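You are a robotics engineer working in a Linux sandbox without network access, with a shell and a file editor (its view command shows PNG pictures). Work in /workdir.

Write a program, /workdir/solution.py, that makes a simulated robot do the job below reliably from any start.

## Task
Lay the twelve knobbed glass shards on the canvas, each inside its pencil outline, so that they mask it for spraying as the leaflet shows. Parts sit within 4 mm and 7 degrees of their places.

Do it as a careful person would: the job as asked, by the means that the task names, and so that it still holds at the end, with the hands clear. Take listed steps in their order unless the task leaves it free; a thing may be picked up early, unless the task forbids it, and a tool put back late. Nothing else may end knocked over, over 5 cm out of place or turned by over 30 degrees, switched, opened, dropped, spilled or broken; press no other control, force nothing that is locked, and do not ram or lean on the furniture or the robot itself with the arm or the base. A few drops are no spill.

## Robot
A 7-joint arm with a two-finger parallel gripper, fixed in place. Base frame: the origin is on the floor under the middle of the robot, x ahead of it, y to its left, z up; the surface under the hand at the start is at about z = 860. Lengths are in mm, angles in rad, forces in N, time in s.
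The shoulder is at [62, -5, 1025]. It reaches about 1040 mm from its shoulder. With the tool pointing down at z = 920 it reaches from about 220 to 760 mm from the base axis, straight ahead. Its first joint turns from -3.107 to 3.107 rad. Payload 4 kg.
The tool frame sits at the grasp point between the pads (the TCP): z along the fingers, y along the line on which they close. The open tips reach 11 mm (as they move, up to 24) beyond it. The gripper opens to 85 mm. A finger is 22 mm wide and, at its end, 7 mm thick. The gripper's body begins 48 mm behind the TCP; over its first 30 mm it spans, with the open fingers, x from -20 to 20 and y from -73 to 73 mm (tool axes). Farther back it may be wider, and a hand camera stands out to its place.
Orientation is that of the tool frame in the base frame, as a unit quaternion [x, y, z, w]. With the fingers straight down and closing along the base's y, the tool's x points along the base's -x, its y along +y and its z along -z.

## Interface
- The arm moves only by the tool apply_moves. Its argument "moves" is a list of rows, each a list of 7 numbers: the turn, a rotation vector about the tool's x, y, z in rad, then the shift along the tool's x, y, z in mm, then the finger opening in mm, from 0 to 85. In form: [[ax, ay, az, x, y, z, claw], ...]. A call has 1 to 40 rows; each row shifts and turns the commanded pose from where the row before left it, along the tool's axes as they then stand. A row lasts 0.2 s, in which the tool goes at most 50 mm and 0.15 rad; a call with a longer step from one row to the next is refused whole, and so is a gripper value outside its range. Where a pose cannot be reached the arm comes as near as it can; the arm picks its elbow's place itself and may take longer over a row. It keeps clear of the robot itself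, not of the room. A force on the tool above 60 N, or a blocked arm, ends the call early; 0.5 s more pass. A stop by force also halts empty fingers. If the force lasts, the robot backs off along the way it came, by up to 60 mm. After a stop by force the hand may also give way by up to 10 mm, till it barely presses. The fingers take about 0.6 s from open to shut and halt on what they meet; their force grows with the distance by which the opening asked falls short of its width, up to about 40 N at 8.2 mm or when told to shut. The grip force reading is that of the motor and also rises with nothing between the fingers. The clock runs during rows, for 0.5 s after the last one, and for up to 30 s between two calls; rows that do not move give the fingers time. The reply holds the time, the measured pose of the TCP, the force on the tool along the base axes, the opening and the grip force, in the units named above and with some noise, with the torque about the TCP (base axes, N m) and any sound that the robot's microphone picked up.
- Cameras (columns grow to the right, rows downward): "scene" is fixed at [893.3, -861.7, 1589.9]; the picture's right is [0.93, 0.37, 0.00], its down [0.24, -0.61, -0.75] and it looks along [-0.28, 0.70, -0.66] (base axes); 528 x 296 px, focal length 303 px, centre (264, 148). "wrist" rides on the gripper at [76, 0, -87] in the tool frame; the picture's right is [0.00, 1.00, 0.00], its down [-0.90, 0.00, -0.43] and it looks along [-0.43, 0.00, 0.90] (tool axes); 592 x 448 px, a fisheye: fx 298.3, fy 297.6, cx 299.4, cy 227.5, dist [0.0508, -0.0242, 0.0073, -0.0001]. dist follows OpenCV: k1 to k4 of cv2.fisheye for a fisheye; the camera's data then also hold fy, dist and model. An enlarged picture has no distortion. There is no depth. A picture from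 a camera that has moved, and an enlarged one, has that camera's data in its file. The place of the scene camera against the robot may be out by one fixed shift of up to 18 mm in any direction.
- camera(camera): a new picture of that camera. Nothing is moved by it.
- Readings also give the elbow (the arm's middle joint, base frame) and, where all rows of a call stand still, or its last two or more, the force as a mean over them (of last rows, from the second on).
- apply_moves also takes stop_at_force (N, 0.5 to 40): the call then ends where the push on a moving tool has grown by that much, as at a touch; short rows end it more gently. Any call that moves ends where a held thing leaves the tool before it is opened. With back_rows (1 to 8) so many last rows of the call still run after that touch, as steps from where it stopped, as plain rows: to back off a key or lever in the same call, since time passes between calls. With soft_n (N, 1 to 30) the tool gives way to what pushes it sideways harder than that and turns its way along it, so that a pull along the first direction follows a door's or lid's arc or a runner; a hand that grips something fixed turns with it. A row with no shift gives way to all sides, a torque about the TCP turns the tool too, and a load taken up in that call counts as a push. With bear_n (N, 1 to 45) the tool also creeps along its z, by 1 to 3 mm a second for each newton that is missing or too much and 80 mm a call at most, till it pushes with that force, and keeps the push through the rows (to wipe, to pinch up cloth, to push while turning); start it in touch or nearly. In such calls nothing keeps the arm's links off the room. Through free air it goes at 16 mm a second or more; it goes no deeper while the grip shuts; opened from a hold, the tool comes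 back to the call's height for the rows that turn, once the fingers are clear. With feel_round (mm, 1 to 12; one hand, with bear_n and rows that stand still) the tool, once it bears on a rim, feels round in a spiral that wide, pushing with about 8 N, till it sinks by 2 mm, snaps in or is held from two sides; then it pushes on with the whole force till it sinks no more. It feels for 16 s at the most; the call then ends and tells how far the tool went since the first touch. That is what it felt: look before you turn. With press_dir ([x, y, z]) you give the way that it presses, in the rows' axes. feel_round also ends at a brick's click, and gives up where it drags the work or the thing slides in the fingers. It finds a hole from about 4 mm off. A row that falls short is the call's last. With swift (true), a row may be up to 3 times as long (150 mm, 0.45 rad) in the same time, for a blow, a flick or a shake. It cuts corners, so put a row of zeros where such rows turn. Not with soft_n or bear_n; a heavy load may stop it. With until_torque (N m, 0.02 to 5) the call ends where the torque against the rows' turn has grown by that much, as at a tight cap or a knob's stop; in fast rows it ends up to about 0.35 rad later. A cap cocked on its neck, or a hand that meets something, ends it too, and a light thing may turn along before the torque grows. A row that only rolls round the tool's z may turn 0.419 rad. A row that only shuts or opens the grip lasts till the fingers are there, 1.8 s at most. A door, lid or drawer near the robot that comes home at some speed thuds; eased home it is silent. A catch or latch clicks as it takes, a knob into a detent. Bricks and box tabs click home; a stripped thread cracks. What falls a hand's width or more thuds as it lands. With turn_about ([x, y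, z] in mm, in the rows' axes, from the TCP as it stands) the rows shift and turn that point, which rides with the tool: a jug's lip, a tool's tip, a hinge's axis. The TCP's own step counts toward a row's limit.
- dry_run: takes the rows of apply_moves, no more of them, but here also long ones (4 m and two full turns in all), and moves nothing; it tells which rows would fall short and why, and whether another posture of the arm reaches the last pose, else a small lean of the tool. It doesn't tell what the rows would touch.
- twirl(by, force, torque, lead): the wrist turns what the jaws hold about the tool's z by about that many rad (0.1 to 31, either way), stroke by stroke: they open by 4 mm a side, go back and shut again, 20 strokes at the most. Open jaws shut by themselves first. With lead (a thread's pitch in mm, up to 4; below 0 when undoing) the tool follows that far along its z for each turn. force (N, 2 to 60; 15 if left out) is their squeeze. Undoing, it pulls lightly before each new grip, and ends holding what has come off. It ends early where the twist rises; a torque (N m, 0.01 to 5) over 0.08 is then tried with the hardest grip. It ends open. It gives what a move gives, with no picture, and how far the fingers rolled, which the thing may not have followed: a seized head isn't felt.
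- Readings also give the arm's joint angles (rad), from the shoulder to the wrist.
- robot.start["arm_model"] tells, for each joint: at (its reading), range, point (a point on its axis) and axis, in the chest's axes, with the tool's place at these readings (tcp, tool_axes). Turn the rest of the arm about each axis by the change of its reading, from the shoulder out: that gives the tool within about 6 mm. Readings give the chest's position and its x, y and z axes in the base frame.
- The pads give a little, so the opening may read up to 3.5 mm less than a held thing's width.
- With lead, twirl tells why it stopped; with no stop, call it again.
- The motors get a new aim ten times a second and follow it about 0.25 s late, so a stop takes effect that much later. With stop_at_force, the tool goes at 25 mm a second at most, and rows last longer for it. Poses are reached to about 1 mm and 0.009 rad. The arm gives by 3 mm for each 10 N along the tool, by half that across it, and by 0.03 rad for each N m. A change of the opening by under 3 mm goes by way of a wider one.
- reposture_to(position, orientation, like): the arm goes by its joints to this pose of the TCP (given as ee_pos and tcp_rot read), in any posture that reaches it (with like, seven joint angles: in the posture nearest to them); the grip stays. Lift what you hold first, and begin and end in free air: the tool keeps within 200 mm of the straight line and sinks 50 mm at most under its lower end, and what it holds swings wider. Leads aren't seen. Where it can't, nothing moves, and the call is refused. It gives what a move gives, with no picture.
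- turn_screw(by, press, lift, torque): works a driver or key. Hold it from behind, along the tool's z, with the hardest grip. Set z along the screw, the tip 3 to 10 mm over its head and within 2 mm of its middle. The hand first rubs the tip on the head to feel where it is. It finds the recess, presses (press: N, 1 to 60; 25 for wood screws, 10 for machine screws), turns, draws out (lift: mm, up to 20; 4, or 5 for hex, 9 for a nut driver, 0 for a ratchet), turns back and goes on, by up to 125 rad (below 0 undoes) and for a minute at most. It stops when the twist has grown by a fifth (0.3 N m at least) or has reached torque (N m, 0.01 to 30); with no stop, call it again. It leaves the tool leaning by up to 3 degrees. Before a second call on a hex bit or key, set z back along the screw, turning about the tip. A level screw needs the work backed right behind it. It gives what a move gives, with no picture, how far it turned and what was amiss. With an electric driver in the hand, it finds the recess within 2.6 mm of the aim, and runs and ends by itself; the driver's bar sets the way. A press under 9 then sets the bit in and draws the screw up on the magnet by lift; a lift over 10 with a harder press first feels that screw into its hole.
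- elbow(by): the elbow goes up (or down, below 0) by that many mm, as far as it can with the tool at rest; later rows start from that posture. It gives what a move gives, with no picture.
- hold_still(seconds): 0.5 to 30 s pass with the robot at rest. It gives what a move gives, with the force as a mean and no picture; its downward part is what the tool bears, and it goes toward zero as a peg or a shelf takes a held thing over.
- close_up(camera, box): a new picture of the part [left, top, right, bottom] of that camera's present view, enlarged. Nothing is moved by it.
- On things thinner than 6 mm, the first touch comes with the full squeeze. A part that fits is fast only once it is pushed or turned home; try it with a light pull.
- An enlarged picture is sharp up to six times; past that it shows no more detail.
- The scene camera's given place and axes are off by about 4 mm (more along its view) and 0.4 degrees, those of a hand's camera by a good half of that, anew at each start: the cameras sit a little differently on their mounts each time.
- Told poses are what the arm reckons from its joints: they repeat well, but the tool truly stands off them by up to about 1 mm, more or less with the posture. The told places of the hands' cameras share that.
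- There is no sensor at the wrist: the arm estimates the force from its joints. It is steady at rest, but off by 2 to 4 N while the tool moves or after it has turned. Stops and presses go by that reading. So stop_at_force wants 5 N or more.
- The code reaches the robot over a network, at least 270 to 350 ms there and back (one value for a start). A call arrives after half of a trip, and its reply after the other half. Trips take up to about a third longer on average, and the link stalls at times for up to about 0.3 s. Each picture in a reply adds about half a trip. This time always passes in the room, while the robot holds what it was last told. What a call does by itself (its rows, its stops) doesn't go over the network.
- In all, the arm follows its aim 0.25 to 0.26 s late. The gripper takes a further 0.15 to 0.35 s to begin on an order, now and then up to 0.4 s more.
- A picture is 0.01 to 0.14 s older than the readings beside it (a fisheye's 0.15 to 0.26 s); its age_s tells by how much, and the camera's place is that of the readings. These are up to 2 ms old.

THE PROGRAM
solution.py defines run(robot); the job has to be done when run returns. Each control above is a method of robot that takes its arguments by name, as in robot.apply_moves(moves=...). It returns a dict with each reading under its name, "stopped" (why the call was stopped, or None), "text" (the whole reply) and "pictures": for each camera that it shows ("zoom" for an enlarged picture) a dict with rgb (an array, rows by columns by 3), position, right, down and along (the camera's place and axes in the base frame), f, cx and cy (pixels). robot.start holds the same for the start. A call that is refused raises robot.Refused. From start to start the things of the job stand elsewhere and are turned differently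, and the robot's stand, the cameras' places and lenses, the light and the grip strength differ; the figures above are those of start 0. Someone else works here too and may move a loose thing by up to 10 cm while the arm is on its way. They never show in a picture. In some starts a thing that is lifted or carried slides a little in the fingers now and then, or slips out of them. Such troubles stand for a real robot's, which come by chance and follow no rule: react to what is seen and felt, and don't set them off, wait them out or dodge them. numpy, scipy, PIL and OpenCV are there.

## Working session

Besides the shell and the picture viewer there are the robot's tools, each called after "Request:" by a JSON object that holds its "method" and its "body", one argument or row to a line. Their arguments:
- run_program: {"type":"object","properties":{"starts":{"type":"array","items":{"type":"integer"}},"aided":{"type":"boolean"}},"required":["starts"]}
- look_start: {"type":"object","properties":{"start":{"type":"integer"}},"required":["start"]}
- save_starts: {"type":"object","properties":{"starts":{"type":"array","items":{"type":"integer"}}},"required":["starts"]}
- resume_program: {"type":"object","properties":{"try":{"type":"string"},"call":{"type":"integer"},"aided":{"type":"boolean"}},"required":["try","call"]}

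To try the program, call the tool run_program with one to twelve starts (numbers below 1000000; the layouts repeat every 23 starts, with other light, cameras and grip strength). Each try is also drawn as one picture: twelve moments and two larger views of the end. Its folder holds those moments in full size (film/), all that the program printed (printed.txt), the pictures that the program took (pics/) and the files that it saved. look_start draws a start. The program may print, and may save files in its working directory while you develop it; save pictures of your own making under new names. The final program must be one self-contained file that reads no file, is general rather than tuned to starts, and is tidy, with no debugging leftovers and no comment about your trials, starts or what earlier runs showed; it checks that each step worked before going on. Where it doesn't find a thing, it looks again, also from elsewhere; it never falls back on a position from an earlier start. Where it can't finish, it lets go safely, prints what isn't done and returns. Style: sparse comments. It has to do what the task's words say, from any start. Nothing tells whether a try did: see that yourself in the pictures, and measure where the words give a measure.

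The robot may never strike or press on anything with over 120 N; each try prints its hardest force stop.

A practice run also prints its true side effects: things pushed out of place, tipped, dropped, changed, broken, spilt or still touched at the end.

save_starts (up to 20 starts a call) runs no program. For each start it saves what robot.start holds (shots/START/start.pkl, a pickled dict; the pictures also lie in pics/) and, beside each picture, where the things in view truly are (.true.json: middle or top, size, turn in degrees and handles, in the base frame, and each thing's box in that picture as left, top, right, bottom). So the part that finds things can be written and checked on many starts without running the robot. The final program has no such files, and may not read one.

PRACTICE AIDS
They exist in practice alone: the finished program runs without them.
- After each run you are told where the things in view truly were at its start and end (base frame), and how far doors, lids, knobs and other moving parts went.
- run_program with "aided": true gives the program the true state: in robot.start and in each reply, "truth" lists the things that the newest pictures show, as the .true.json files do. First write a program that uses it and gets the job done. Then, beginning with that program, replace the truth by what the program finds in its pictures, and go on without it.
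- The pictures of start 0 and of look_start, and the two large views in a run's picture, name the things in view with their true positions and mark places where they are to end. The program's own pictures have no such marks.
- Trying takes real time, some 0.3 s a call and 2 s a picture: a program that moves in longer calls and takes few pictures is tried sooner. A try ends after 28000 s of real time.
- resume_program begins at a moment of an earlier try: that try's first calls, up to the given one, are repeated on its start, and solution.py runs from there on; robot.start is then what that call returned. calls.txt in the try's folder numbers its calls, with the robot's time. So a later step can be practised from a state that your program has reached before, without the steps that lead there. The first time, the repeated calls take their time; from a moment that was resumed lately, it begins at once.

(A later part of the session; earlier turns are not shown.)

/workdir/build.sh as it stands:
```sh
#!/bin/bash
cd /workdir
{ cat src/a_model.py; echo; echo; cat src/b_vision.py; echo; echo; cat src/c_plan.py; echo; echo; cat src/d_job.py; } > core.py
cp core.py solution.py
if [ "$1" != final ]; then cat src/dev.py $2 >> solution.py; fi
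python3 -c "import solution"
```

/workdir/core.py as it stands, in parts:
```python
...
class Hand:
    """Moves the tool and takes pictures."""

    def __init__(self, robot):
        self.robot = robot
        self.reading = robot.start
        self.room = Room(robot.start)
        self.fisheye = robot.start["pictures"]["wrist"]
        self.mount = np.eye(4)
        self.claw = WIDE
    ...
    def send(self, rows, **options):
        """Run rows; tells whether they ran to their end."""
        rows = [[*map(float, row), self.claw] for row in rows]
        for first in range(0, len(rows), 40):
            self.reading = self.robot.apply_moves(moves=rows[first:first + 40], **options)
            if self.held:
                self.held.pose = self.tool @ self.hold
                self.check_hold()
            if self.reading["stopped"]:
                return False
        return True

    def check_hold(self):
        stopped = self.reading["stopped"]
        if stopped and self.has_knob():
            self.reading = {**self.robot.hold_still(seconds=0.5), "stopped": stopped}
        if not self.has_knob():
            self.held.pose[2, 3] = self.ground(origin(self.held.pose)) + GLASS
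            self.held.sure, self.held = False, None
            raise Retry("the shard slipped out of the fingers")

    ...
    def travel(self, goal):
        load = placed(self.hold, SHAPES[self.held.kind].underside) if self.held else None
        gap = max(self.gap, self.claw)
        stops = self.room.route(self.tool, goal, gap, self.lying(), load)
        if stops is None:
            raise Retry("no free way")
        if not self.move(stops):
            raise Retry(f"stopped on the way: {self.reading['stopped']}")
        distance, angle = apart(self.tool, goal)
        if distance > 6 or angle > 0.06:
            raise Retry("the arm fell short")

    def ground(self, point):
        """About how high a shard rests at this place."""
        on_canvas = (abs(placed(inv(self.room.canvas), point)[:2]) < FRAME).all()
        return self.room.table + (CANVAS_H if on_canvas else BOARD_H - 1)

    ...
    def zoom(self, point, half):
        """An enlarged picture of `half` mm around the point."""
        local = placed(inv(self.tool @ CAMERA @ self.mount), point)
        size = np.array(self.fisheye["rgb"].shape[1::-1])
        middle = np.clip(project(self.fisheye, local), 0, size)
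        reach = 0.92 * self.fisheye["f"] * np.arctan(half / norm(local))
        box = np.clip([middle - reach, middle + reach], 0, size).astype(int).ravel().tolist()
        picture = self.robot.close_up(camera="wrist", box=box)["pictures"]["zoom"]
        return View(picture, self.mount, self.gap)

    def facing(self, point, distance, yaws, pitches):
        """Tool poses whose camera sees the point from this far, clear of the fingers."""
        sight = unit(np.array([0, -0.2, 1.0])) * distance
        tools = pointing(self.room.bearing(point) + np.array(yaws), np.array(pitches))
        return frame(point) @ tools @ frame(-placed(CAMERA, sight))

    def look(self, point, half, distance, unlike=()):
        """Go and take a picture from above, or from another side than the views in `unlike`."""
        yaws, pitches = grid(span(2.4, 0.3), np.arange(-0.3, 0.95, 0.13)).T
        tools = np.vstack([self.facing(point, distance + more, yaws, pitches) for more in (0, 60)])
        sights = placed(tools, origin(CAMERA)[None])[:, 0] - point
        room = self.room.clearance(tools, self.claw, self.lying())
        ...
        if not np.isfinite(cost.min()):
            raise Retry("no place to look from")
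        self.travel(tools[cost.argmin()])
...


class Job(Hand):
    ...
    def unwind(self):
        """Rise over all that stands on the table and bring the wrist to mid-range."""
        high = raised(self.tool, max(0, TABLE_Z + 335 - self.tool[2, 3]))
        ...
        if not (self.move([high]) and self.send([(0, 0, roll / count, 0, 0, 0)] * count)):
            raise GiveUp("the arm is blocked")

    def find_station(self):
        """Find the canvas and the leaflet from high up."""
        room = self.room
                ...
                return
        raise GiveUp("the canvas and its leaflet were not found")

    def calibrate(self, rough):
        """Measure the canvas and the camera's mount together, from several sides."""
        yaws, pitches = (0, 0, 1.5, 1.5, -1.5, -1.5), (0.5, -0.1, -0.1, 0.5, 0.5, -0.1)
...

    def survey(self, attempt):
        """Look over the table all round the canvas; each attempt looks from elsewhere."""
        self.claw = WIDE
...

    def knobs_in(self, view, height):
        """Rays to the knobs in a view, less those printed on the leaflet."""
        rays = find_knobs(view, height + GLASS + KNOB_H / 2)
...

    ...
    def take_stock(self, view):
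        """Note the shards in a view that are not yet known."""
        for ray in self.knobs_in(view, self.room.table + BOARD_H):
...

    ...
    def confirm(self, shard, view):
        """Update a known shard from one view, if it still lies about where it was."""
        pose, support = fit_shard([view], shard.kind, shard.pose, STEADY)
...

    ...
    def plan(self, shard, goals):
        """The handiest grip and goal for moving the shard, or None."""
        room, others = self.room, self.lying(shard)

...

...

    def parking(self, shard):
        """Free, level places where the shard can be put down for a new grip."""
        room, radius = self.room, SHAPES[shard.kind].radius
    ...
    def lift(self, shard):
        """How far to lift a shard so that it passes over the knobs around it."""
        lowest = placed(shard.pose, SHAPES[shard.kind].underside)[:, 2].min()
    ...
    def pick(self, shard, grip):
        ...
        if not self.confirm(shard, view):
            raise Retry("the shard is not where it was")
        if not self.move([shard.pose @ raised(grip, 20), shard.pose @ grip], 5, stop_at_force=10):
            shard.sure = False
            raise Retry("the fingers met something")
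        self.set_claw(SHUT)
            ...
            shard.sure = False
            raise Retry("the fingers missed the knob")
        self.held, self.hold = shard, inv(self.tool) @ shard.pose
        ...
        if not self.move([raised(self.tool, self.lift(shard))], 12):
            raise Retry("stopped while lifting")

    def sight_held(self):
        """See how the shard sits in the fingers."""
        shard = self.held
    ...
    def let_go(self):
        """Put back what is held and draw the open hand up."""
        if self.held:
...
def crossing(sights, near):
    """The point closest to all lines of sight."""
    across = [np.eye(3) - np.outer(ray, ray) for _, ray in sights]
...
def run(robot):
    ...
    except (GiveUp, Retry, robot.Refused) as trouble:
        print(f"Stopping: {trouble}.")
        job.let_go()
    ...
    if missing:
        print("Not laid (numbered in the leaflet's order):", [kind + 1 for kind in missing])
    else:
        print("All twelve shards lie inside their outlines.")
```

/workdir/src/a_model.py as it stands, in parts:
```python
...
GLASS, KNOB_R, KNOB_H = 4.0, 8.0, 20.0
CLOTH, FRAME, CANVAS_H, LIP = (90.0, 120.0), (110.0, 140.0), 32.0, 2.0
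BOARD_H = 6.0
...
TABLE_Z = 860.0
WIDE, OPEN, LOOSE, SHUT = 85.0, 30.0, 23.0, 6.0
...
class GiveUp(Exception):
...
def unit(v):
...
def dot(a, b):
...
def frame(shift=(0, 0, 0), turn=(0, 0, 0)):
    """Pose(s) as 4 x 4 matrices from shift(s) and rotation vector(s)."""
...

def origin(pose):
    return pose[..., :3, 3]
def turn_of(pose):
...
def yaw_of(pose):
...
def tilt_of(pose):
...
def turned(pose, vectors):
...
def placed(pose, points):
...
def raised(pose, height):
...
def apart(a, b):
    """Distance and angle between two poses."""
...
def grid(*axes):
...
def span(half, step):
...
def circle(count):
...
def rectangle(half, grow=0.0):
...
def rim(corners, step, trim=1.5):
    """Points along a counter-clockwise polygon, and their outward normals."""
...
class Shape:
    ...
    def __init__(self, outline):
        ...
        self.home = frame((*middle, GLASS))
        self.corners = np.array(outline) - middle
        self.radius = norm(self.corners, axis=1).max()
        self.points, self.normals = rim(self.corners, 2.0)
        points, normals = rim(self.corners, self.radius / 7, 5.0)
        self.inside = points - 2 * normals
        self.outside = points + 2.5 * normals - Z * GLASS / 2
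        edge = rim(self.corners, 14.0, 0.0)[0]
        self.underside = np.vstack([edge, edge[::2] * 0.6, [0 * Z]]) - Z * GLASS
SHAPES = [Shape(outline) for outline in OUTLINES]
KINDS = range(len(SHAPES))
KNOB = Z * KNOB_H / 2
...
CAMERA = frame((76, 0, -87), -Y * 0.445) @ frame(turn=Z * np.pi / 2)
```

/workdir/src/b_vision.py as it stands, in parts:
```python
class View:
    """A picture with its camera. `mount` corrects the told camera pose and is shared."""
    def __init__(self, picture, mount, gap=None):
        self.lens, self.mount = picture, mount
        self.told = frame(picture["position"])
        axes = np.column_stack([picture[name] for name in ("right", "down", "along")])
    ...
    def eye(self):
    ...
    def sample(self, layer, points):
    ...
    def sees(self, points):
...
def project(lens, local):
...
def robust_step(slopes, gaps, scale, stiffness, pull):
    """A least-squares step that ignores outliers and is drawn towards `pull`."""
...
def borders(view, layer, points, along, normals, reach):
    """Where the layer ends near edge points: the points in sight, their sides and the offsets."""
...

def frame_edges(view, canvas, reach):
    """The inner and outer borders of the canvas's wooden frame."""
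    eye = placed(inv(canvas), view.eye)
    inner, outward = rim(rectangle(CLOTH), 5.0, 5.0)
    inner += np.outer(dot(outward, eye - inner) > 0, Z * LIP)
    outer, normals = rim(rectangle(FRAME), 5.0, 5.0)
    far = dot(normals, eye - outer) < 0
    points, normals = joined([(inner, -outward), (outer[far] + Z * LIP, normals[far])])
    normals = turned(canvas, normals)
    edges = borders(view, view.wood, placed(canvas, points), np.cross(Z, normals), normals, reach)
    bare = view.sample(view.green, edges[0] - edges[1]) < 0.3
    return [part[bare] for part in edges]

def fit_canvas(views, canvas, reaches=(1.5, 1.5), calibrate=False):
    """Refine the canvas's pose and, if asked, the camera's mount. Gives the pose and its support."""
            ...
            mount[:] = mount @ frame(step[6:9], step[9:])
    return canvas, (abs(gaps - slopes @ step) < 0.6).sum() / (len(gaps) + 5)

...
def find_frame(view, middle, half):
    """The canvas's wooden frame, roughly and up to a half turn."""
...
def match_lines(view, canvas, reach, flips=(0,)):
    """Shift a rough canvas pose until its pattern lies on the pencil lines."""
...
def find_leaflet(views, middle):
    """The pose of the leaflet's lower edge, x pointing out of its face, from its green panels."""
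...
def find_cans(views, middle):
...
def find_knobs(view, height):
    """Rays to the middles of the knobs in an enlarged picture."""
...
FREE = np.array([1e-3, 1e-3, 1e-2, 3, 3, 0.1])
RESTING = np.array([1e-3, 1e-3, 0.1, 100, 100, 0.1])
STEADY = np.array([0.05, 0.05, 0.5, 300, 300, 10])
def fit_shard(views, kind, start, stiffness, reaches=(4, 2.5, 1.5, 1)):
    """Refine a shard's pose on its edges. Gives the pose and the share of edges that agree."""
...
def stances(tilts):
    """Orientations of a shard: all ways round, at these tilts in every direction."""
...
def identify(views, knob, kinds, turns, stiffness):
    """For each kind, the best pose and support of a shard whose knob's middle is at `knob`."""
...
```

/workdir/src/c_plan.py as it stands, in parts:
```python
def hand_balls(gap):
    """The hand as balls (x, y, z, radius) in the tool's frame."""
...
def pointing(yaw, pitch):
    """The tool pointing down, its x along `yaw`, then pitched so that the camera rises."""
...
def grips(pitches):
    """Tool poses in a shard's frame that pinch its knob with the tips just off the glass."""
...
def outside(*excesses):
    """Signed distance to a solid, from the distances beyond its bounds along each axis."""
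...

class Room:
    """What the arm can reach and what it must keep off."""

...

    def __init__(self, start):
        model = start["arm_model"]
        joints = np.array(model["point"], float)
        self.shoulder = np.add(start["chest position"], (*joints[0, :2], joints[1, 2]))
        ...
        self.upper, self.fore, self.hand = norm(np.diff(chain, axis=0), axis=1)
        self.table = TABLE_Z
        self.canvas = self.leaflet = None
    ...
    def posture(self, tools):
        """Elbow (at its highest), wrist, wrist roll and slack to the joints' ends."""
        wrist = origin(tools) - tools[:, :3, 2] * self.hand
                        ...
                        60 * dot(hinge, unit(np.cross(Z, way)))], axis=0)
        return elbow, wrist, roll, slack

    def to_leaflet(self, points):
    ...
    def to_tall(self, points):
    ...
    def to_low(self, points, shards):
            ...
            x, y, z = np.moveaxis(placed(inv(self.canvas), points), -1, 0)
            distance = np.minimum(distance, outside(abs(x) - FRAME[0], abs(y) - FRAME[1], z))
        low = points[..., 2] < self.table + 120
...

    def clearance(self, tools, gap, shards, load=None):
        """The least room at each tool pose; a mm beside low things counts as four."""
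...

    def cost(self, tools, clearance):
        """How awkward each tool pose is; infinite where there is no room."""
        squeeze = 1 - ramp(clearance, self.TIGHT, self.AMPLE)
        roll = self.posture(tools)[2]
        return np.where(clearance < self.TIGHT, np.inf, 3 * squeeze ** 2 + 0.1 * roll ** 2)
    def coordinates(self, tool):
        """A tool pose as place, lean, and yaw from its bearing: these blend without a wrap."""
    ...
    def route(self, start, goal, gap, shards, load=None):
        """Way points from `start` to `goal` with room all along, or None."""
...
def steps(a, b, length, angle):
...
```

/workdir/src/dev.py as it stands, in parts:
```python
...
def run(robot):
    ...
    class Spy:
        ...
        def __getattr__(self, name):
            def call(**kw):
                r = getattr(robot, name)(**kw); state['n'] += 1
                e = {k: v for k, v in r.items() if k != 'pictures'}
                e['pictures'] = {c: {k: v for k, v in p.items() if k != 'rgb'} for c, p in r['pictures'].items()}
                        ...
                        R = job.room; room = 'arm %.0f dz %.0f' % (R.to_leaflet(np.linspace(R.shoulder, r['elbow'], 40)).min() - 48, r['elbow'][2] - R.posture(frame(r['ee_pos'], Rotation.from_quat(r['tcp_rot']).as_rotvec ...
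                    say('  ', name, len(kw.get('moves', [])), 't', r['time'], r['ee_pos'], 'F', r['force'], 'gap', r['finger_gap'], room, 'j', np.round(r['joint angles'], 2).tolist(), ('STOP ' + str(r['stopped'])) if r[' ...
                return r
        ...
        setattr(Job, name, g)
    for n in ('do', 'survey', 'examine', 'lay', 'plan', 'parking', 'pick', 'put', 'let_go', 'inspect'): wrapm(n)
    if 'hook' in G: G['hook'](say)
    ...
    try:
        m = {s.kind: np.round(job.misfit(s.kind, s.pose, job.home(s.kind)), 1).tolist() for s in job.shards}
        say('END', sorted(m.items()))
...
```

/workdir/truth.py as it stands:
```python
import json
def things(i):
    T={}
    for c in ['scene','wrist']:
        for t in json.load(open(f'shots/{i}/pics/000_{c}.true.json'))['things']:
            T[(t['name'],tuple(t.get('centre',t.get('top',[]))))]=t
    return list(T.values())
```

```bash
cd /workdir && python3 - <<'E'
p='src/a_model.py'; s=open(p).read()
s=s.replace('''        self.corners = np.array(outline) - middle
        self.radius = norm(self.corners, axis=1).max()
        self.points, self.normals = rim(self.corners, 2.0)
        points, normals = rim(self.corners, self.radius / 7, 5.0)
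''','''        flat = np.array(outline) - middle
        self.corners = np.c_[flat, np.zeros(len(flat))]
        self.radius = norm(flat, axis=1).max()
        self.points, self.normals = rim(flat, 2.0)
        points, normals = rim(flat, self.radius / 7, 5.0)
''').replace("edge = rim(self.corners, 14.0, 0.0)[0]","edge = rim(flat, 14.0, 0.0)[0]")
open(p,'w').write(s)

p='src/b_vision.py'; s=open(p).read()
a=s.index("def frame_edges("); b=s.index("def fit_canvas")
s=s[:a]+'''def frame_edges(view, canvas, reach):
    """The inner border of the canvas's wooden frame."""
    points, outward = rim(rectangle(CLOTH, -0.3), 4.0, 5.0)
    points += np.outer(dot(outward, placed(inv(canvas), view.eye) - points) > 0, Z * LIP)
    normals = turned(canvas, -outward)
    edges = borders(view, view.wood, placed(canvas, points), np.cross(Z, normals), normals, reach)
    bare = view.sample(view.green, edges[0] - edges[1]) < 0.3
    return [part[bare] for part in edges]


'''+s[b:]
s=s.replace("return canvas, (abs(gaps - slopes @ step) < 0.6).sum() / (len(gaps) + 5)","return canvas, 1 - (abs(gaps - slopes @ step) > 0.6).sum() / (len(gaps) + 10)")
open(p,'w').write(s)

p='src/c_plan.py'; s=open(p).read()
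s=s.replace('''class Room:
''','''class Arm:
    """Foresees the arm's posture: left to itself, it turns its joints as little as it can."""

    def __init__(self, start):
        model, chest = start["arm_model"], start["chest position"]
        self.rest, self.ranges = np.array(model["at"]), np.array(model["range"])
        self.joints, self.axes = np.add(model["point"], chest), unit(np.array(model["axis"]))
        self.tool = frame(np.add(model["tcp"], chest), turn_of(tool_of(start)))

    def forward(self, angles):
        links = frame(self.joints, self.axes * (angles - self.rest)[:, None]) @ frame(-self.joints)
        chain = np.array(list(accumulate(links, np.matmul)))
        return (chain[-1] @ self.tool, placed(chain, self.joints[:, None])[:, 0],
                turned(chain, self.axes[:, None])[:, 0])

    def follow(self, angles, tools):
        """Elbow, wrist and slack to the joints' ends at each pose of a trail."""
        angles, postures = np.array(angles), []
        tool, joints, axes = self.forward(angles)
        for goal in tools:
            for _ in range(2):
                slopes = np.hstack([np.cross(axes, origin(tool) - joints), axes]).T
                lack = np.r_[origin(goal) - origin(tool), turn_of(goal @ inv(tool))]
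                angles = angles + np.clip(np.linalg.pinv(slopes) @ lack, -0.4, 0.4)
                tool, joints, axes = self.forward(angles)
            slack = 150 * ((self.ranges - angles[:, None]) * (-1, 1)).min()
            postures.append((joints[3], joints[5], slack))
        return map(np.array, zip(*postures))


class Room:
''')
a=s.index("    def __init__(self, start):\n        model = start[\"arm_model\"]\n"); b=s.index("        self.table = TABLE_Z")
s=s[:a]+'''    def __init__(self, arm):
        self.shoulder = np.append(arm.joints[0, :2], arm.joints[1, 2])
        chain = np.vstack([arm.joints[1::2], origin(arm.tool)])
        self.upper, self.fore, self.hand = norm(np.diff(chain, axis=0), axis=1)
'''+s[b:]
a=s.index("    def clearance("); b=s.index("    def cost(")
s=s[:a]+'''    def arm_clearance(self, elbow, wrist, slack):
        shares = np.linspace(0.2, 1, 25)[:, None]
        arm = np.hstack([self.shoulder + (elbow - self.shoulder)[:, None] * shares,
                         elbow[:, None] + (wrist - elbow)[:, None] * shares[::3]])
        return np.minimum(slack, self.to_tall(arm).min(1) - 52)

    def clearance(self, tools, gap, shards, load=None):
        """The least room at each tool pose; a mm beside low things counts as four."""
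        balls = hand_balls(gap)
        if load is not None:
            balls = np.vstack([balls, np.c_[load, np.zeros(len(load))]])
        hand, radii = placed(tools, balls[:, :3]), balls[:, 3]
        return np.min([self.arm_clearance(*self.posture(tools)[:3]),
                       (self.to_tall(hand) - radii).min(1),
                       4 * (self.to_low(hand, shards) - radii).min(1)], axis=0)

'''+s[b:]
s=s.replace("return elbow, wrist, roll, slack","return elbow, wrist, slack, roll").replace("Elbow (at its highest), wrist, wrist roll and slack to the joints' ends.","Elbow (at its highest), wrist, slack to the joints' ends and wrist roll.").replace("self.posture(tools)[2]","self.posture(tools)[3]")
s=s.replace("outside(abs(x) - FRAME[0], abs(y) - FRAME[1], z))","outside(abs(x) - FRAME[0], abs(y) - FRAME[1], z))")
open(p,'w').write(s)
p='src/a_model.py'; s=open(p).read()
s=s.replace('''def origin(pose):''','''def tool_of(reading):
    return frame(reading["ee_pos"], Rotation.from_quat(reading["tcp_rot"]).as_rotvec())


def origin(pose):''')
open(p,'w').write(s)
E
cat > src/d_job.py <<'E'
class Retry(Exception):
    pass


@dataclass(eq=False)
class Shard:
    kind: int
    pose: np.ndarray
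    support: dict
    sure: bool = False

    def overlaps(self, kind, pose):
        flats = [placed(p, SHAPES[k].corners)[:, :2].astype(np.float32)
                 for k, p in ((kind, pose), (self.kind, self.pose))]
        return cv2.intersectConvexConvex(*flats)[0] > 2


class Hand:
    """Moves the tool and takes pictures."""

    def __init__(self, robot):
        self.robot = robot
        self.reading = robot.start
        self.arm = Arm(robot.start)
        self.room = Room(self.arm)
        self.fisheye = robot.start["pictures"]["wrist"]
        self.mount = np.eye(4)
        self.offset = np.zeros(3)
        self.claw = WIDE
        self.shards = []
        self.held = self.hold = self.source = None

    @property
    def tool(self):
        """The tool's pose, made to agree with the told places of the hand's camera."""
        return frame(self.offset) @ tool_of(self.reading)

    @property
    def gap(self):
        return self.reading["finger_gap"]

    def lying(self, but=None):
        return [shard.pose for shard in self.shards if shard not in (but, self.held)]

    def has_knob(self):
        return 2 * KNOB_R - 5 < self.gap < 2 * KNOB_R + 4

    def send(self, rows, **options):
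        """Run rows; tells whether they ran to their end."""
        rows = [[*map(float, row), self.claw] for row in rows]
        for first in range(0, len(rows), 40):
            if not self.note(self.robot.apply_moves(moves=rows[first:first + 40], **options)):
                return False
        return True

    def note(self, reading):
        self.reading, stopped = reading, reading["stopped"]
        if self.held:
            self.held.pose = self.tool @ self.hold
            if stopped and self.has_knob():
                self.reading = {**self.robot.hold_still(seconds=0.5), "stopped": stopped}
            if not self.has_knob():
                self.held.pose[2, 3] = self.ground(origin(self.held.pose)) + GLASS
                self.held.sure, self.held = False, None
                raise Retry("the shard slipped out of the fingers")
        return not stopped

    def trail(self, stops, stride):
        """Poses, one to a row, of straight and eased legs through the stops."""
        trail = [self.tool]
        for stop in stops:
            a, b = self.room.coordinates(trail[-1]), self.room.coordinates(stop)
            count = steps(a, b, stride, 0.1)
            while True:
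                share = np.linspace(0, 1, count + 1)
                share -= 0.35 * np.sin(2 * np.pi * share) / (2 * np.pi)
                leg = self.room.poses(a + share[:, None] * (b - a))
                if norm(turn_of(inv(leg[:-1]) @ leg[1:]), axis=1).max() < 0.14:
                    break
                count += 1
            trail.extend(leg[1:])
        return np.array(trail[1:])

    def before_sag(self, trail):
        """How many poses can be passed before the elbow needs raising."""
        room = self.room
        best = room.arm_clearance(*room.posture(trail)[:3])
        foreseen = room.arm_clearance(*self.arm.follow(self.reading["joint angles"], trail))
        return np.append(foreseen < np.minimum(best - 6, 30), True).argmax()

    def move(self, stops, stride=28.0, **options):
        """Go through the poses, raising the elbow wherever it would come near something."""
        trail, least = self.trail(stops, stride), 0
        while True:
            part, trail = np.split(trail, [max(least, self.before_sag(trail))])
            if len(part):
                poses = np.array([self.tool, *part, part[-1]])
                hops = inv(poses[:-1]) @ poses[1:]
                rows = np.hstack([turn_of(hops), origin(hops)])
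                rows = np.vstack([halves(hops[0]), rows[1:]]) if least else rows
                if not self.send(rows.round(5), **options):
                    return False
                distance, angle = apart(self.tool, part[-1])
                if distance > 8 or angle > 0.08:
                    raise Retry("the arm fell short")
            if not len(trail):
                return True
            least = 2
            if not self.note(self.robot.elbow(by=200)):
                return False

    def set_claw(self, opening):
        if opening != self.claw:
            self.claw = opening
            self.send(np.zeros((2, 6)))

    def travel(self, goal):
        load = placed(self.hold, SHAPES[self.held.kind].underside) if self.held else None
        stops = self.room.route(self.tool, goal, max(self.gap, self.claw), self.lying(), load)
        if stops is None:
            raise Retry("no free way")
        if not self.move(stops):
            raise Retry(f"stopped on the way ({self.reading['stopped']})")

    def ground(self, point):
        """About how high a shard rests at this place."""
        on_canvas = (abs(placed(inv(self.room.canvas), point)[:2]) < FRAME).all()
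        return self.room.table + (CANVAS_H if on_canvas else BOARD_H - 1)

    def view(self, picture):
        lack = picture["position"] - origin(self.tool @ CAMERA)
        self.offset = np.clip(self.offset + 0.4 * lack, -2, 2)
        return View(picture, self.mount, self.gap)

    def wide_view(self):
        return self.view(self.robot.camera(camera="wrist")["pictures"]["wrist"])

    def zoom(self, point, half):
        """An enlarged picture of `half` mm around the point."""
        local = placed(inv(self.tool @ CAMERA @ self.mount), point)
        size = np.array(self.fisheye["rgb"].shape[1::-1])
        middle = np.clip(project(self.fisheye, local), 0, size)
        reach = 0.92 * self.fisheye["f"] * np.arctan(half / norm(local))
        box = np.clip([middle - reach, middle + reach], 0, size).astype(int).ravel().tolist()
        return self.view(self.robot.close_up(camera="wrist", box=box)["pictures"]["zoom"])

    def facing(self, point, distance, yaws, pitches):
        """Tool poses whose camera sees the point from this far, clear of the fingers."""
        sight = unit(np.array([0, -0.2, 1.0])) * distance
        tools = pointing(self.room.bearing(point) + np.array(yaws), np.array(pitches))
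        return frame(point) @ tools @ frame(-placed(CAMERA, sight))

    def look(self, point, half, distance, unlike=()):
        """Go and take a picture from above, or from another side than the views in `unlike`."""
        room = self.room
        yaws, pitches = grid(span(2.4, 0.3), np.arange(-0.3, 0.95, 0.13)).T
        tools = np.vstack([self.facing(point, distance + more, yaws, pitches) for more in (0, 60)])
        sights = origin(tools @ CAMERA) - point
        cost = room.cost(tools, room.clearance(tools, self.claw, self.lying()) - 10)
        cost += 0.005 * norm(sights, axis=1) + 2 * np.arccos(unit(sights)[:, 2].clip(-1, 1))
        cost += 0.3 * norm(turn_of(inv(self.tool) @ tools), axis=1)
        cost += 3 * (room.to_tall(point + sights[:, None] * grid([0.3, 0.5, 0.7])).min(1) < 15)
        for view in unlike:
            parallax = np.arccos((unit(sights) @ unit(view.eye - point)).clip(-1, 1))
            cost += 8 * np.maximum(0.4 - parallax, 0)
        if not np.isfinite(cost.min()):
            raise Retry("no place to look from")
        self.travel(tools[cost.argmin()])
        return self.zoom(point, half)


class Job(Hand):
    GRIPS, PITCHES = grips([0, 0.15, 0.3, 0.42, 0.54, 0.62, 0.7, 0.78, 0.86, -0.15, -0.3])
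    HOVER = KNOB_H + GLASS + 12
    LIKELY, CERTAIN = 0.3, 0.5
    TRIES = 10

    def do(self):
        self.unwind()
        self.find_station()
        self.survey(0)
        tries, checked, troubled = [0] * len(KINDS), False, False
        while True:
            kind = next((k for k in self.missing() if tries[k] < self.TRIES), None)
            if kind is None and checked:
                break
            try:
                checked = kind is None
                if not checked:
                    tries[kind] += 1
                    if not self.advance(kind):
                        tries[kind] += self.TRIES // 2
                if checked or troubled:
                    troubled = False
                    self.inspect()
            except Retry as trouble:
                print(f"Trying again: {trouble}.")
                troubled = True
                self.let_go()

    def unwind(self):
        """Rise over all that stands on the table and bring the wrist to mid-range."""
        rise = max(0, TABLE_Z + 335 - self.tool[2, 3])
        roll = self.reading["joint angles"][6]
        lifts, turns = int(rise / 25) + 1, int(abs(roll) / 0.25) + 1
        rows = [(0, 0, 0, *self.tool[2, :3] * rise / lifts)] * lifts
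        if not self.send(rows + [(0, 0, roll / turns, 0, 0, 0)] * turns):
            raise GiveUp("the arm is blocked")

    def find_station(self):
        """Find the canvas and the leaflet from high up."""
        room, leaflet = self.room, None
        self.claw = WIDE
        below = np.append(room.shoulder[:2], room.table)
        for bearing in (-0.1, 0.3, -0.5, 0.7, -0.9):
            way = np.array([np.cos(bearing), np.sin(bearing), 0])
            self.travel(frame(below + way * 420 + Z * 335) @ pointing(bearing, 0.2))
            view = self.wide_view()
            self.wide_views = [view]
            if leaflet is None:
                leaflet = find_leaflet([view], below + way * 400)
            rough = find_frame(view, below + way * 500 + Z * CANVAS_H, 320)
            if rough is None or leaflet is None:
                continue
            room.leaflet = leaflet
            canvas, support = self.calibrate(rough) if room.canvas is None else self.refit(rough)
            if support > 0.6:
                room.canvas, room.table = canvas, canvas[2, 3] - CANVAS_H
                return
        raise GiveUp("the canvas and its leaflet were not found")

    def calibrate(self, rough):
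        """Measure the canvas and the camera's mount together, from several sides."""
        yaws, pitches = (0, 0, 1.5, 1.5, -1.5, -1.5), (0.5, -0.1, -0.1, 0.5, 0.5, -0.1)
        views, seen = [], []
        self.mount[:] = np.eye(4)
        tools = self.facing(origin(rough), 250, yaws, pitches)
        for tool in tools[self.room.clearance(tools, self.claw, []) > 12]:
            self.travel(tool)
            views.append(self.zoom(origin(rough), 135))
            rough = match_lines(views[-1], rough, 12, (0,) if seen else (0, np.pi))
            seen.append(origin(rough))
        if len(views) < 3:
            return rough, 0
        slopes = np.vstack([np.hstack([np.eye(3), -view.told[:3, :3]]) for view in views])
        step = robust_step(slopes, (seen - origin(rough)).ravel(), 2.0,
                           np.array([0, 0, 0, 0.02, 0.02, 0.02]), np.zeros(6))
        self.mount[:] = frame(step[3:])
        return fit_canvas(views, frame(step[:3]) @ rough, [1.5] * 8, calibrate=True)

    def refit(self, rough):
        """Measure a canvas that has moved, with shards on it or not."""
        if np.cos(yaw_of(rough) - yaw_of(self.room.canvas)) < 0:
            rough = rough @ frame(turn=Z * np.pi)
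        return fit_canvas([self.look(origin(rough), 170, 290)], rough, (10, 6, 3, 1.5, 1.5))

    def canvas_stays(self, view, kind):
        """Whether the view shows the outline of this kind where it is expected."""
        canvas, support = fit_canvas([view], self.room.canvas)
        return support > 0.65 and self.misfit(kind, canvas @ SHAPES[kind].home) < 1.3

    def survey(self, attempt):
        """Look over the table all round the canvas; each attempt looks from elsewhere."""
        self.claw = WIDE
        spots = np.array([(-160, -340, 0), (60, -320, 0), (110, 0, 0), (80, 290, 0),
                          (-20, 450, 0), (-160, 340, 0)]) - Z * CANVAS_H
        views = []
        for spot in placed(self.room.canvas, spots + circle(3)[attempt % 3] * 90 * (attempt > 0)):
            try:
                views.append(self.look(spot, 205, 385))
            except Retry:
                continue
            self.wide_views.append(self.wide_view())
        self.room.cans = find_cans(self.wide_views[-7:], origin(self.room.canvas) - Z * CANVAS_H)
        for view in views:
            self.take_stock(view)

    def knobs_in(self, view, height):
        """Rays to the knobs in a view, less those printed on the leaflet."""
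        rays = find_knobs(view, height + GLASS + KNOB_H / 2)
        along = np.arange(0, 500, 5)[:, None]
        return [ray for ray in rays if self.room.to_leaflet(
            view.eye + ray * np.minimum(along, (height + 10 - view.eye[2]) / ray[2])).min() > 0]

    def off_ray(self, shard, view, ray):
        return norm(np.cross(placed(shard.pose, KNOB) - view.eye, ray))

    def take_stock(self, view):
        """Note the shards in a view that are not yet known."""
        for ray in self.knobs_in(view, self.room.table + BOARD_H):
            if any(self.off_ray(shard, view, ray) < 12 for shard in self.shards):
                continue
            knob = view.eye + ray * (self.room.canvas[2, 3] - view.eye[2]) / ray[2]
            knob += ray * (self.ground(knob) + GLASS + KNOB_H / 2 - knob[2]) / ray[2]
            fits = identify([view], knob, KINDS, stances([0]), RESTING)
            kind = max(fits, key=lambda k: fits[k][1])
            self.shards.append(Shard(kind, fits[kind][0], {k: fit[1] for k, fit in fits.items()}))

    def examine(self, shard):
        """Look closely at a shard; if it is gone, forget it and look around. Gives a view."""
        self.claw = OPEN
        knob = placed(shard.pose, KNOB)
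        half = SHAPES[shard.kind].radius + 25
        others = [other for other in self.shards if other is not shard]
        views, sights = [], []
        for _ in range(4):
            view = self.look(knob, half, 190, views)
            if shard.sure and not views and self.confirm(shard, view):
                return view
            views.append(view)
            rays = [ray for ray in self.knobs_in(view, shard.pose[2, 3] - GLASS)
                    if self.off_ray(shard, view, ray) < min(
                        [35] + [self.off_ray(other, view, ray) for other in others])]
            if rays:
                sights.append((view.eye, min(rays, key=lambda r: self.off_ray(shard, view, r))))
            elif not sights:
                break
            if len(sights) < 2:
                continue
            knob = crossing(sights, knob)
            for tilts in ([0], [0.3, 0.55, 0.8]):
                fits = identify(views, knob, KINDS, stances(tilts), FREE)
                kind = max(fits, key=lambda k: fits[k][1])
                if fits[kind][1] > self.CERTAIN:
                    for other in others:
                        other.sure &= other.kind != kind
                    shard.kind, shard.pose, shard.sure = kind, fits[kind][0], True
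                    return view
        self.shards.remove(shard)
        view = self.look(knob, 190, 330)
        self.take_stock(view)
        return view

    def confirm(self, shard, view):
        """Update a known shard from one view, if it still lies about where it was."""
        pose, support = fit_shard([view], shard.kind, shard.pose, STEADY)
        shard.sure = support > self.LIKELY
        if shard.sure:
            shard.pose = pose
        return shard.sure

    def locate(self, kind):
        """The shard of this kind, freshly seen, or None."""
        surveys = 0
        for _ in range(25):
            options = [shard for shard in self.shards if shard.kind == kind or not shard.sure]
            if options:
                shard = max(options, key=lambda s: (s.sure, s.kind == kind, s.support.get(kind, 0)))
                self.examine(shard)
                if shard in self.shards and shard.kind == kind:
                    return shard
            elif surveys < 3:
                surveys += 1
                self.survey(surveys)
            else:
                break
        return None

    def home(self, kind):
        return self.room.canvas @ SHAPES[kind].home

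    def misfit(self, kind, pose, goal=None):
        """How far, seen from above, the worst corner is from its place."""
        goal = self.home(kind) if goal is None else goal
        off = placed(pose, SHAPES[kind].corners) - placed(goal, SHAPES[kind].corners)
        return norm(off[:, :2], axis=1).max()

    def is_home(self, shard):
        level = tilt_of(shard.pose) < 0.07 and shard.pose[2, 3] < self.home(shard.kind)[2, 3] + 5
        return shard.sure and level and self.misfit(shard.kind, shard.pose) < 2.3

    def missing(self):
        done = {shard.kind for shard in self.shards if self.is_home(shard)}
        return [kind for kind in KINDS if kind not in done]

    def squatters(self, shard):
        """The other shards that lie on this one's outline."""
        return [other for other in self.shards
                if other is not shard and other.overlaps(shard.kind, self.home(shard.kind))]

    def topmost(self, shard):
        """The shard itself, or the one that has to come off it first."""
        covers = [other for other in self.shards if other.pose[2, 3] > shard.pose[2, 3]
                  and other.overlaps(shard.kind, shard.pose)]
        return self.topmost(covers[0]) if covers else shard

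    def advance(self, kind):
        """Lay this kind's shard, or clear its way. Tells whether anything could be done."""
        wanted = self.locate(kind)
        if wanted is None or self.is_home(wanted):
            return wanted is not None
        shard = self.topmost((self.squatters(wanted) + [wanted])[0])
        if not shard.sure:
            self.examine(shard)
            return True
        due = shard.kind <= kind and not self.squatters(shard)
        plan = due and self.plan(shard, [self.home(shard.kind)])
        plan = plan or self.plan(shard, self.parking(shard))
        if not plan:
            return False
        self.pick(shard, plan[0])
        self.put(plan[1])
        if not self.canvas_stays(self.examine(shard), shard.kind):
            self.find_station()
            self.inspect()
        return True

    def plan(self, shard, goals):
        """The handiest grip and goal for moving the shard, or None."""
        room, others = self.room, self.lying(shard)

        def cost(tools, gap, rise):
            least = [room.clearance(raised(tools, up), gap, others) for up in (0, rise / 2, rise)]
            return room.cost(tools, np.min(least, axis=0))

        taking = cost(shard.pose @ self.GRIPS, OPEN, self.lift(shard)) + 1.5 * abs(self.PITCHES)
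        able = np.isfinite(taking)
        if not able.any() or not len(goals):
            return None
        costs = np.array([taking[able] + cost(goal @ self.GRIPS[able], LOOSE, self.HOVER)
                          + norm(origin(goal) - origin(shard.pose)) / 400 for goal in goals])
        goal, grip = np.unravel_index(costs.argmin(), costs.shape)
        return (self.GRIPS[able][grip], goals[goal]) if np.isfinite(costs.min()) else None

    def parking(self, shard):
        """Free, level places where the shard can be put down for a new grip."""
        room, radius = self.room, SHAPES[shard.kind].radius
        side = np.sign(placed(inv(room.canvas), origin(shard.pose))[1])
        middle = placed(room.canvas, np.array([0, side * 290, BOARD_H - CANVAS_H]))
        self.claw = WIDE
        view = self.look(middle, 200, 350)
        self.take_stock(view)
        spots = middle + grid(span(150, 10), span(150, 10), [0])
        goals = (frame(spots)[:, None] @ frame(turn=np.outer(np.arange(12) * np.pi / 6, Z)))
        goals = goals.reshape(-1, 4, 4)
        shape = SHAPES[shard.kind]
        under = placed(goals, np.vstack([shape.underside + Z * GLASS,
                                         (shape.points + 7 * shape.normals)[::2]]))
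        own = norm(under[..., :2] - shard.pose[:2, 3], axis=-1).min(1) < 3
        dark = view.sample(view.grey, under) < 0.55 * np.percentile(view.grey, 90)
        busy = np.maximum(view.sample(view.green, under), view.sample(view.wood, under)) > 0.6
        free = view.sees(under).all(1) & (busy.sum(1) == 0) & (dark.mean(1) > 0.93) & ~own
        free &= norm(origin(goals) - origin(shard.pose), axis=1) > radius
        goals = raised(goals[free], GLASS)
        reach = norm(origin(goals)[:, :2] - room.shoulder[:2], axis=1)
        goals = goals[np.argsort(np.maximum(reach, 600) + room.random.uniform(0, 30, len(goals)))]
        return goals[:40]

    def lift(self, shard):
        """How far to lift a shard so that it passes over the knobs around it."""
        lowest = placed(shard.pose, SHAPES[shard.kind].underside)[:, 2].min()
        return max(self.ground(origin(shard.pose)) + self.HOVER - lowest, 20)

    def pick(self, shard, grip):
        self.claw = OPEN
        self.travel(shard.pose @ raised(grip, 30))
        view = self.zoom(origin(shard.pose), SHAPES[shard.kind].radius + 15)
        if not self.confirm(shard, view):
            raise Retry("the shard is not where it was")
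        shard.sure = False
        if not self.move([shard.pose @ raised(grip, 20), shard.pose @ grip], 5, stop_at_force=10):
            raise Retry("the fingers met something")
        self.set_claw(SHUT)
        if not self.has_knob():
            raise Retry("the fingers missed the knob")
        self.held, self.hold, self.source = shard, inv(self.tool) @ shard.pose, shard.pose
        self.hold[1, 3] = 0
        shard.sure = True
        if not self.move([raised(self.tool, self.lift(shard))], 12):
            raise Retry("stopped while lifting")

    def sight_held(self):
        """See how the shard sits in the fingers."""
        shard = self.held
        view = self.zoom(origin(shard.pose), SHAPES[shard.kind].radius + 15)
        fit = fit_shard([view], shard.kind, shard.pose, RESTING)
        if fit[1] < self.CERTAIN:
            turns = frame(turn=turn_of(shard.pose)) @ stances([0, 0.25])
            fits = identify([view], placed(shard.pose, KNOB), [shard.kind], turns, RESTING)
            fit = max(fit, fits[shard.kind], key=lambda f: f[1])
        if fit[1] > self.LIKELY:
            shard.pose, self.hold = fit[0], inv(self.tool) @ fit[0]
        return view

    def put(self, goal):
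        shard = self.held
        self.travel(raised(goal, self.HOVER) @ inv(self.hold))
        self.sight_held()
        self.move([raised(goal, up) @ inv(self.hold) for up in (self.HOVER - 3, GLASS + 3)], 8)
        self.sight_held()
        for attempt in range(3):
            self.move([raised(goal, up) @ inv(self.hold) for up in (GLASS + 2, -0.7)], 2,
                      stop_at_force=8)
            self.sight_held()
            if attempt == 2 or self.misfit(shard.kind, shard.pose, goal) < 1.3:
                break
            self.move([raised(self.tool, GLASS + 2)])
        self.release()

    def release(self):
        self.held = None
        if self.claw < LOOSE:
            self.set_claw(LOOSE)
        self.move([raised(self.tool, 30)], 10)

    def let_go(self):
        """Put back what is held and draw the open hand up."""
        if self.held:
            try:
                self.put(self.source)
                return
            except Retry:
                pass
        if self.held:
            try:
                self.move([raised(self.tool, self.room.table - self.held.pose[2, 3])], 5,
                          stop_at_force=8)
            except Retry:
                pass
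        self.release()

    def inspect(self):
        """Check the canvas and every shard on it once more."""
        self.claw = WIDE
        for side, corner in ((-1, 6), (1, 8)):
            view = self.look(placed(self.room.canvas, Y * side * 55), 115, 260)
            if not self.canvas_stays(view, corner):
                self.find_station()
            for shard in self.shards:
                x, y, _ = placed(inv(self.room.canvas), origin(shard.pose))
                if shard.sure and abs(x) < FRAME[0] and 0 < y * side < FRAME[1]:
                    self.confirm(shard, view)


def crossing(sights, near):
    """The point closest to all lines of sight."""
    across = [np.eye(3) - np.outer(ray, ray) for _, ray in sights]
    pull = sum(plane @ eye for plane, (eye, _) in zip(across, sights))
    return np.linalg.solve(sum(across) + 0.002 * np.eye(3), pull + 0.002 * near)


def run(robot):
    job = Job(robot)
    try:
        job.do()
    except (GiveUp, Retry, robot.Refused) as trouble:
        print(f"Stopping: {trouble}.")
        job.let_go()
    missing = job.missing()
    if missing:
        print("Not laid (numbered in the leaflet's order):", [kind + 1 for kind in missing])
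    else:
        print("All twelve shards lie inside their outlines.")
E
sed -i 's/^STEADY = .*/STEADY = np.array([0.05, 0.05, 8, 300, 300, 10])/' src/b_vision.py
sed -i "s/'examine', 'lay', /'examine', 'advance', 'find_station', /; s/job.misfit(s.kind, s.pose, job.home(s.kind))/job.misfit(s.kind, s.pose)/" src/dev.py
./build.sh dev; python3 - <<'E'
from truth import things
for t in things(3): print(t)
E
```

```text
{'name': 'knobbed shard', 'centre': [524.0, -389.0, 878.0], 'size': [113.0, 87.0, 24.0], 'yaw': 34.0, 'tilt': 0, 'foot_top_z': [866.0, 890.0], 'box': [11, 251, 53, 289]}
{'name': 'knobbed shard', 'centre': [576.0, -523.0, 878.0], 'size': [70.0, 98.0, 24.0], 'yaw': 58.0, 'tilt': 0, 'foot_top_z': [866.0, 890.0], 'box': [-2, 260, 19, 295]}
{'name': 'knobbed shard', 'centre': [653.0, -352.0, 878.0], 'size': [59.0, 108.0, 24.0], 'yaw': 45.0, 'tilt': 0, 'foot_top_z': [866.0, 890.0], 'box': [45, 287, 72, 317]}
{'name': 'knobbed shard', 'centre': [476.0, -515.0, 878.0], 'size': [107.0, 46.0, 24.0], 'yaw': 127.0, 'tilt': 0, 'foot_top_z': [866.0, 890.0], 'box': [-13, 235, 6, 260]}
{'name': 'knobbed shard', 'centre': [656.0, -469.0, 878.0], 'size': [67.0, 41.0, 24.0], 'yaw': 135.0, 'tilt': 0, 'foot_top_z': [866.0, 890.0], 'box': [21, 290, 39, 311]}
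{'name': 'knobbed shard', 'centre': [480.0, -338.0, 878.0], 'size': [57.0, 47.0, 24.0], 'yaw': 38.0, 'tilt': 0, 'foot_top_z': [866.0, 890.0], 'box': [28, 229, 48, 252]}
{'name': 'knobbed shard', 'centre': [684.0, 262.0, 878.0], 'size': [82.0, 76.0, 24.0], 'yaw': 11.0, 'tilt': 8, 'foot_top_z': [860.0, 897.0], 'box': [301, 324, 341, 350]}
{'name': 'knobbed shard', 'centre': [487.0, 162.0, 878.0], 'size': [85.0, 64.0, 24.0], 'yaw': 167.0, 'tilt': 0, 'foot_top_z': [866.0, 890.0], 'box': [241, 231, 284, 278]}
{'name': 'knobbed shard', 'centre': [584.0, 92.0, 878.0], 'size': [94.0, 79.0, 24.0], 'yaw': 68.0, 'tilt': 0, 'foot_top_z': [866.0, 890.0], 'box': [210, 274, 261, 313]}
{'name': 'knobbed shard', 'centre': [579.0, 253.0, 878.0], 'size': [64.0, 46.0, 24.0], 'yaw': 173.0, 'tilt': 0, 'foot_top_z': [866.0, 890.0], 'box': [305, 285, 331, 312]}
{'name': 'knobbed shard', 'centre': [726.0, -206.0, 872.0], 'size': [60.0, 48.0, 24.0], 'yaw': -170.0, 'tilt': 0, 'foot_top_z': [860.0, 884.0]}
{'name': 'knobbed shard', 'centre': [681.0, 80.0, 878.0], 'size': [49.0, 51.0, 24.0], 'yaw': -76.0, 'tilt': 0, 'foot_top_z': [866.0, 890.0], 'box': [216, 323, 245, 344]}
{'name': 'shard board', 'centre': [560.0, 175.0, 863.0], 'size': [280.0, 250.0, 6.0], 'yaw': 90.0, 'tilt': 0, 'foot_top_z': [860.0, 866.0], 'box': [187, 225, 359, 336]}
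{'name': 'spray nozzle', 'centre': [653.0, 378.0, 1008.0], 'moves': 'slides', 'axis': [0.0, 0.0, -1.0], 'now': -0.0, 'shut_open': [0.0, 3.0], 'box': [389, 376, 401, 387]}
{'name': 'shard mask leaflet', 'centre': [330.0, -130.0, 993.0], 'size': [420.0, 193.0, 265.0], 'yaw': 90.0, 'tilt': 0, 'foot_top_z': [860.0, 1125.0], 'box': [-53, 95, 217, 224]}
{'name': 'spray can cap', 'centre': [480.0, 585.0, 1034.0], 'size': [64.0, 62.0, 42.0], 'yaw': 75.0, 'tilt': 0, 'foot_top_z': [1013.0, 1055.0], 'box': [519, 273, 572, 332]}
```

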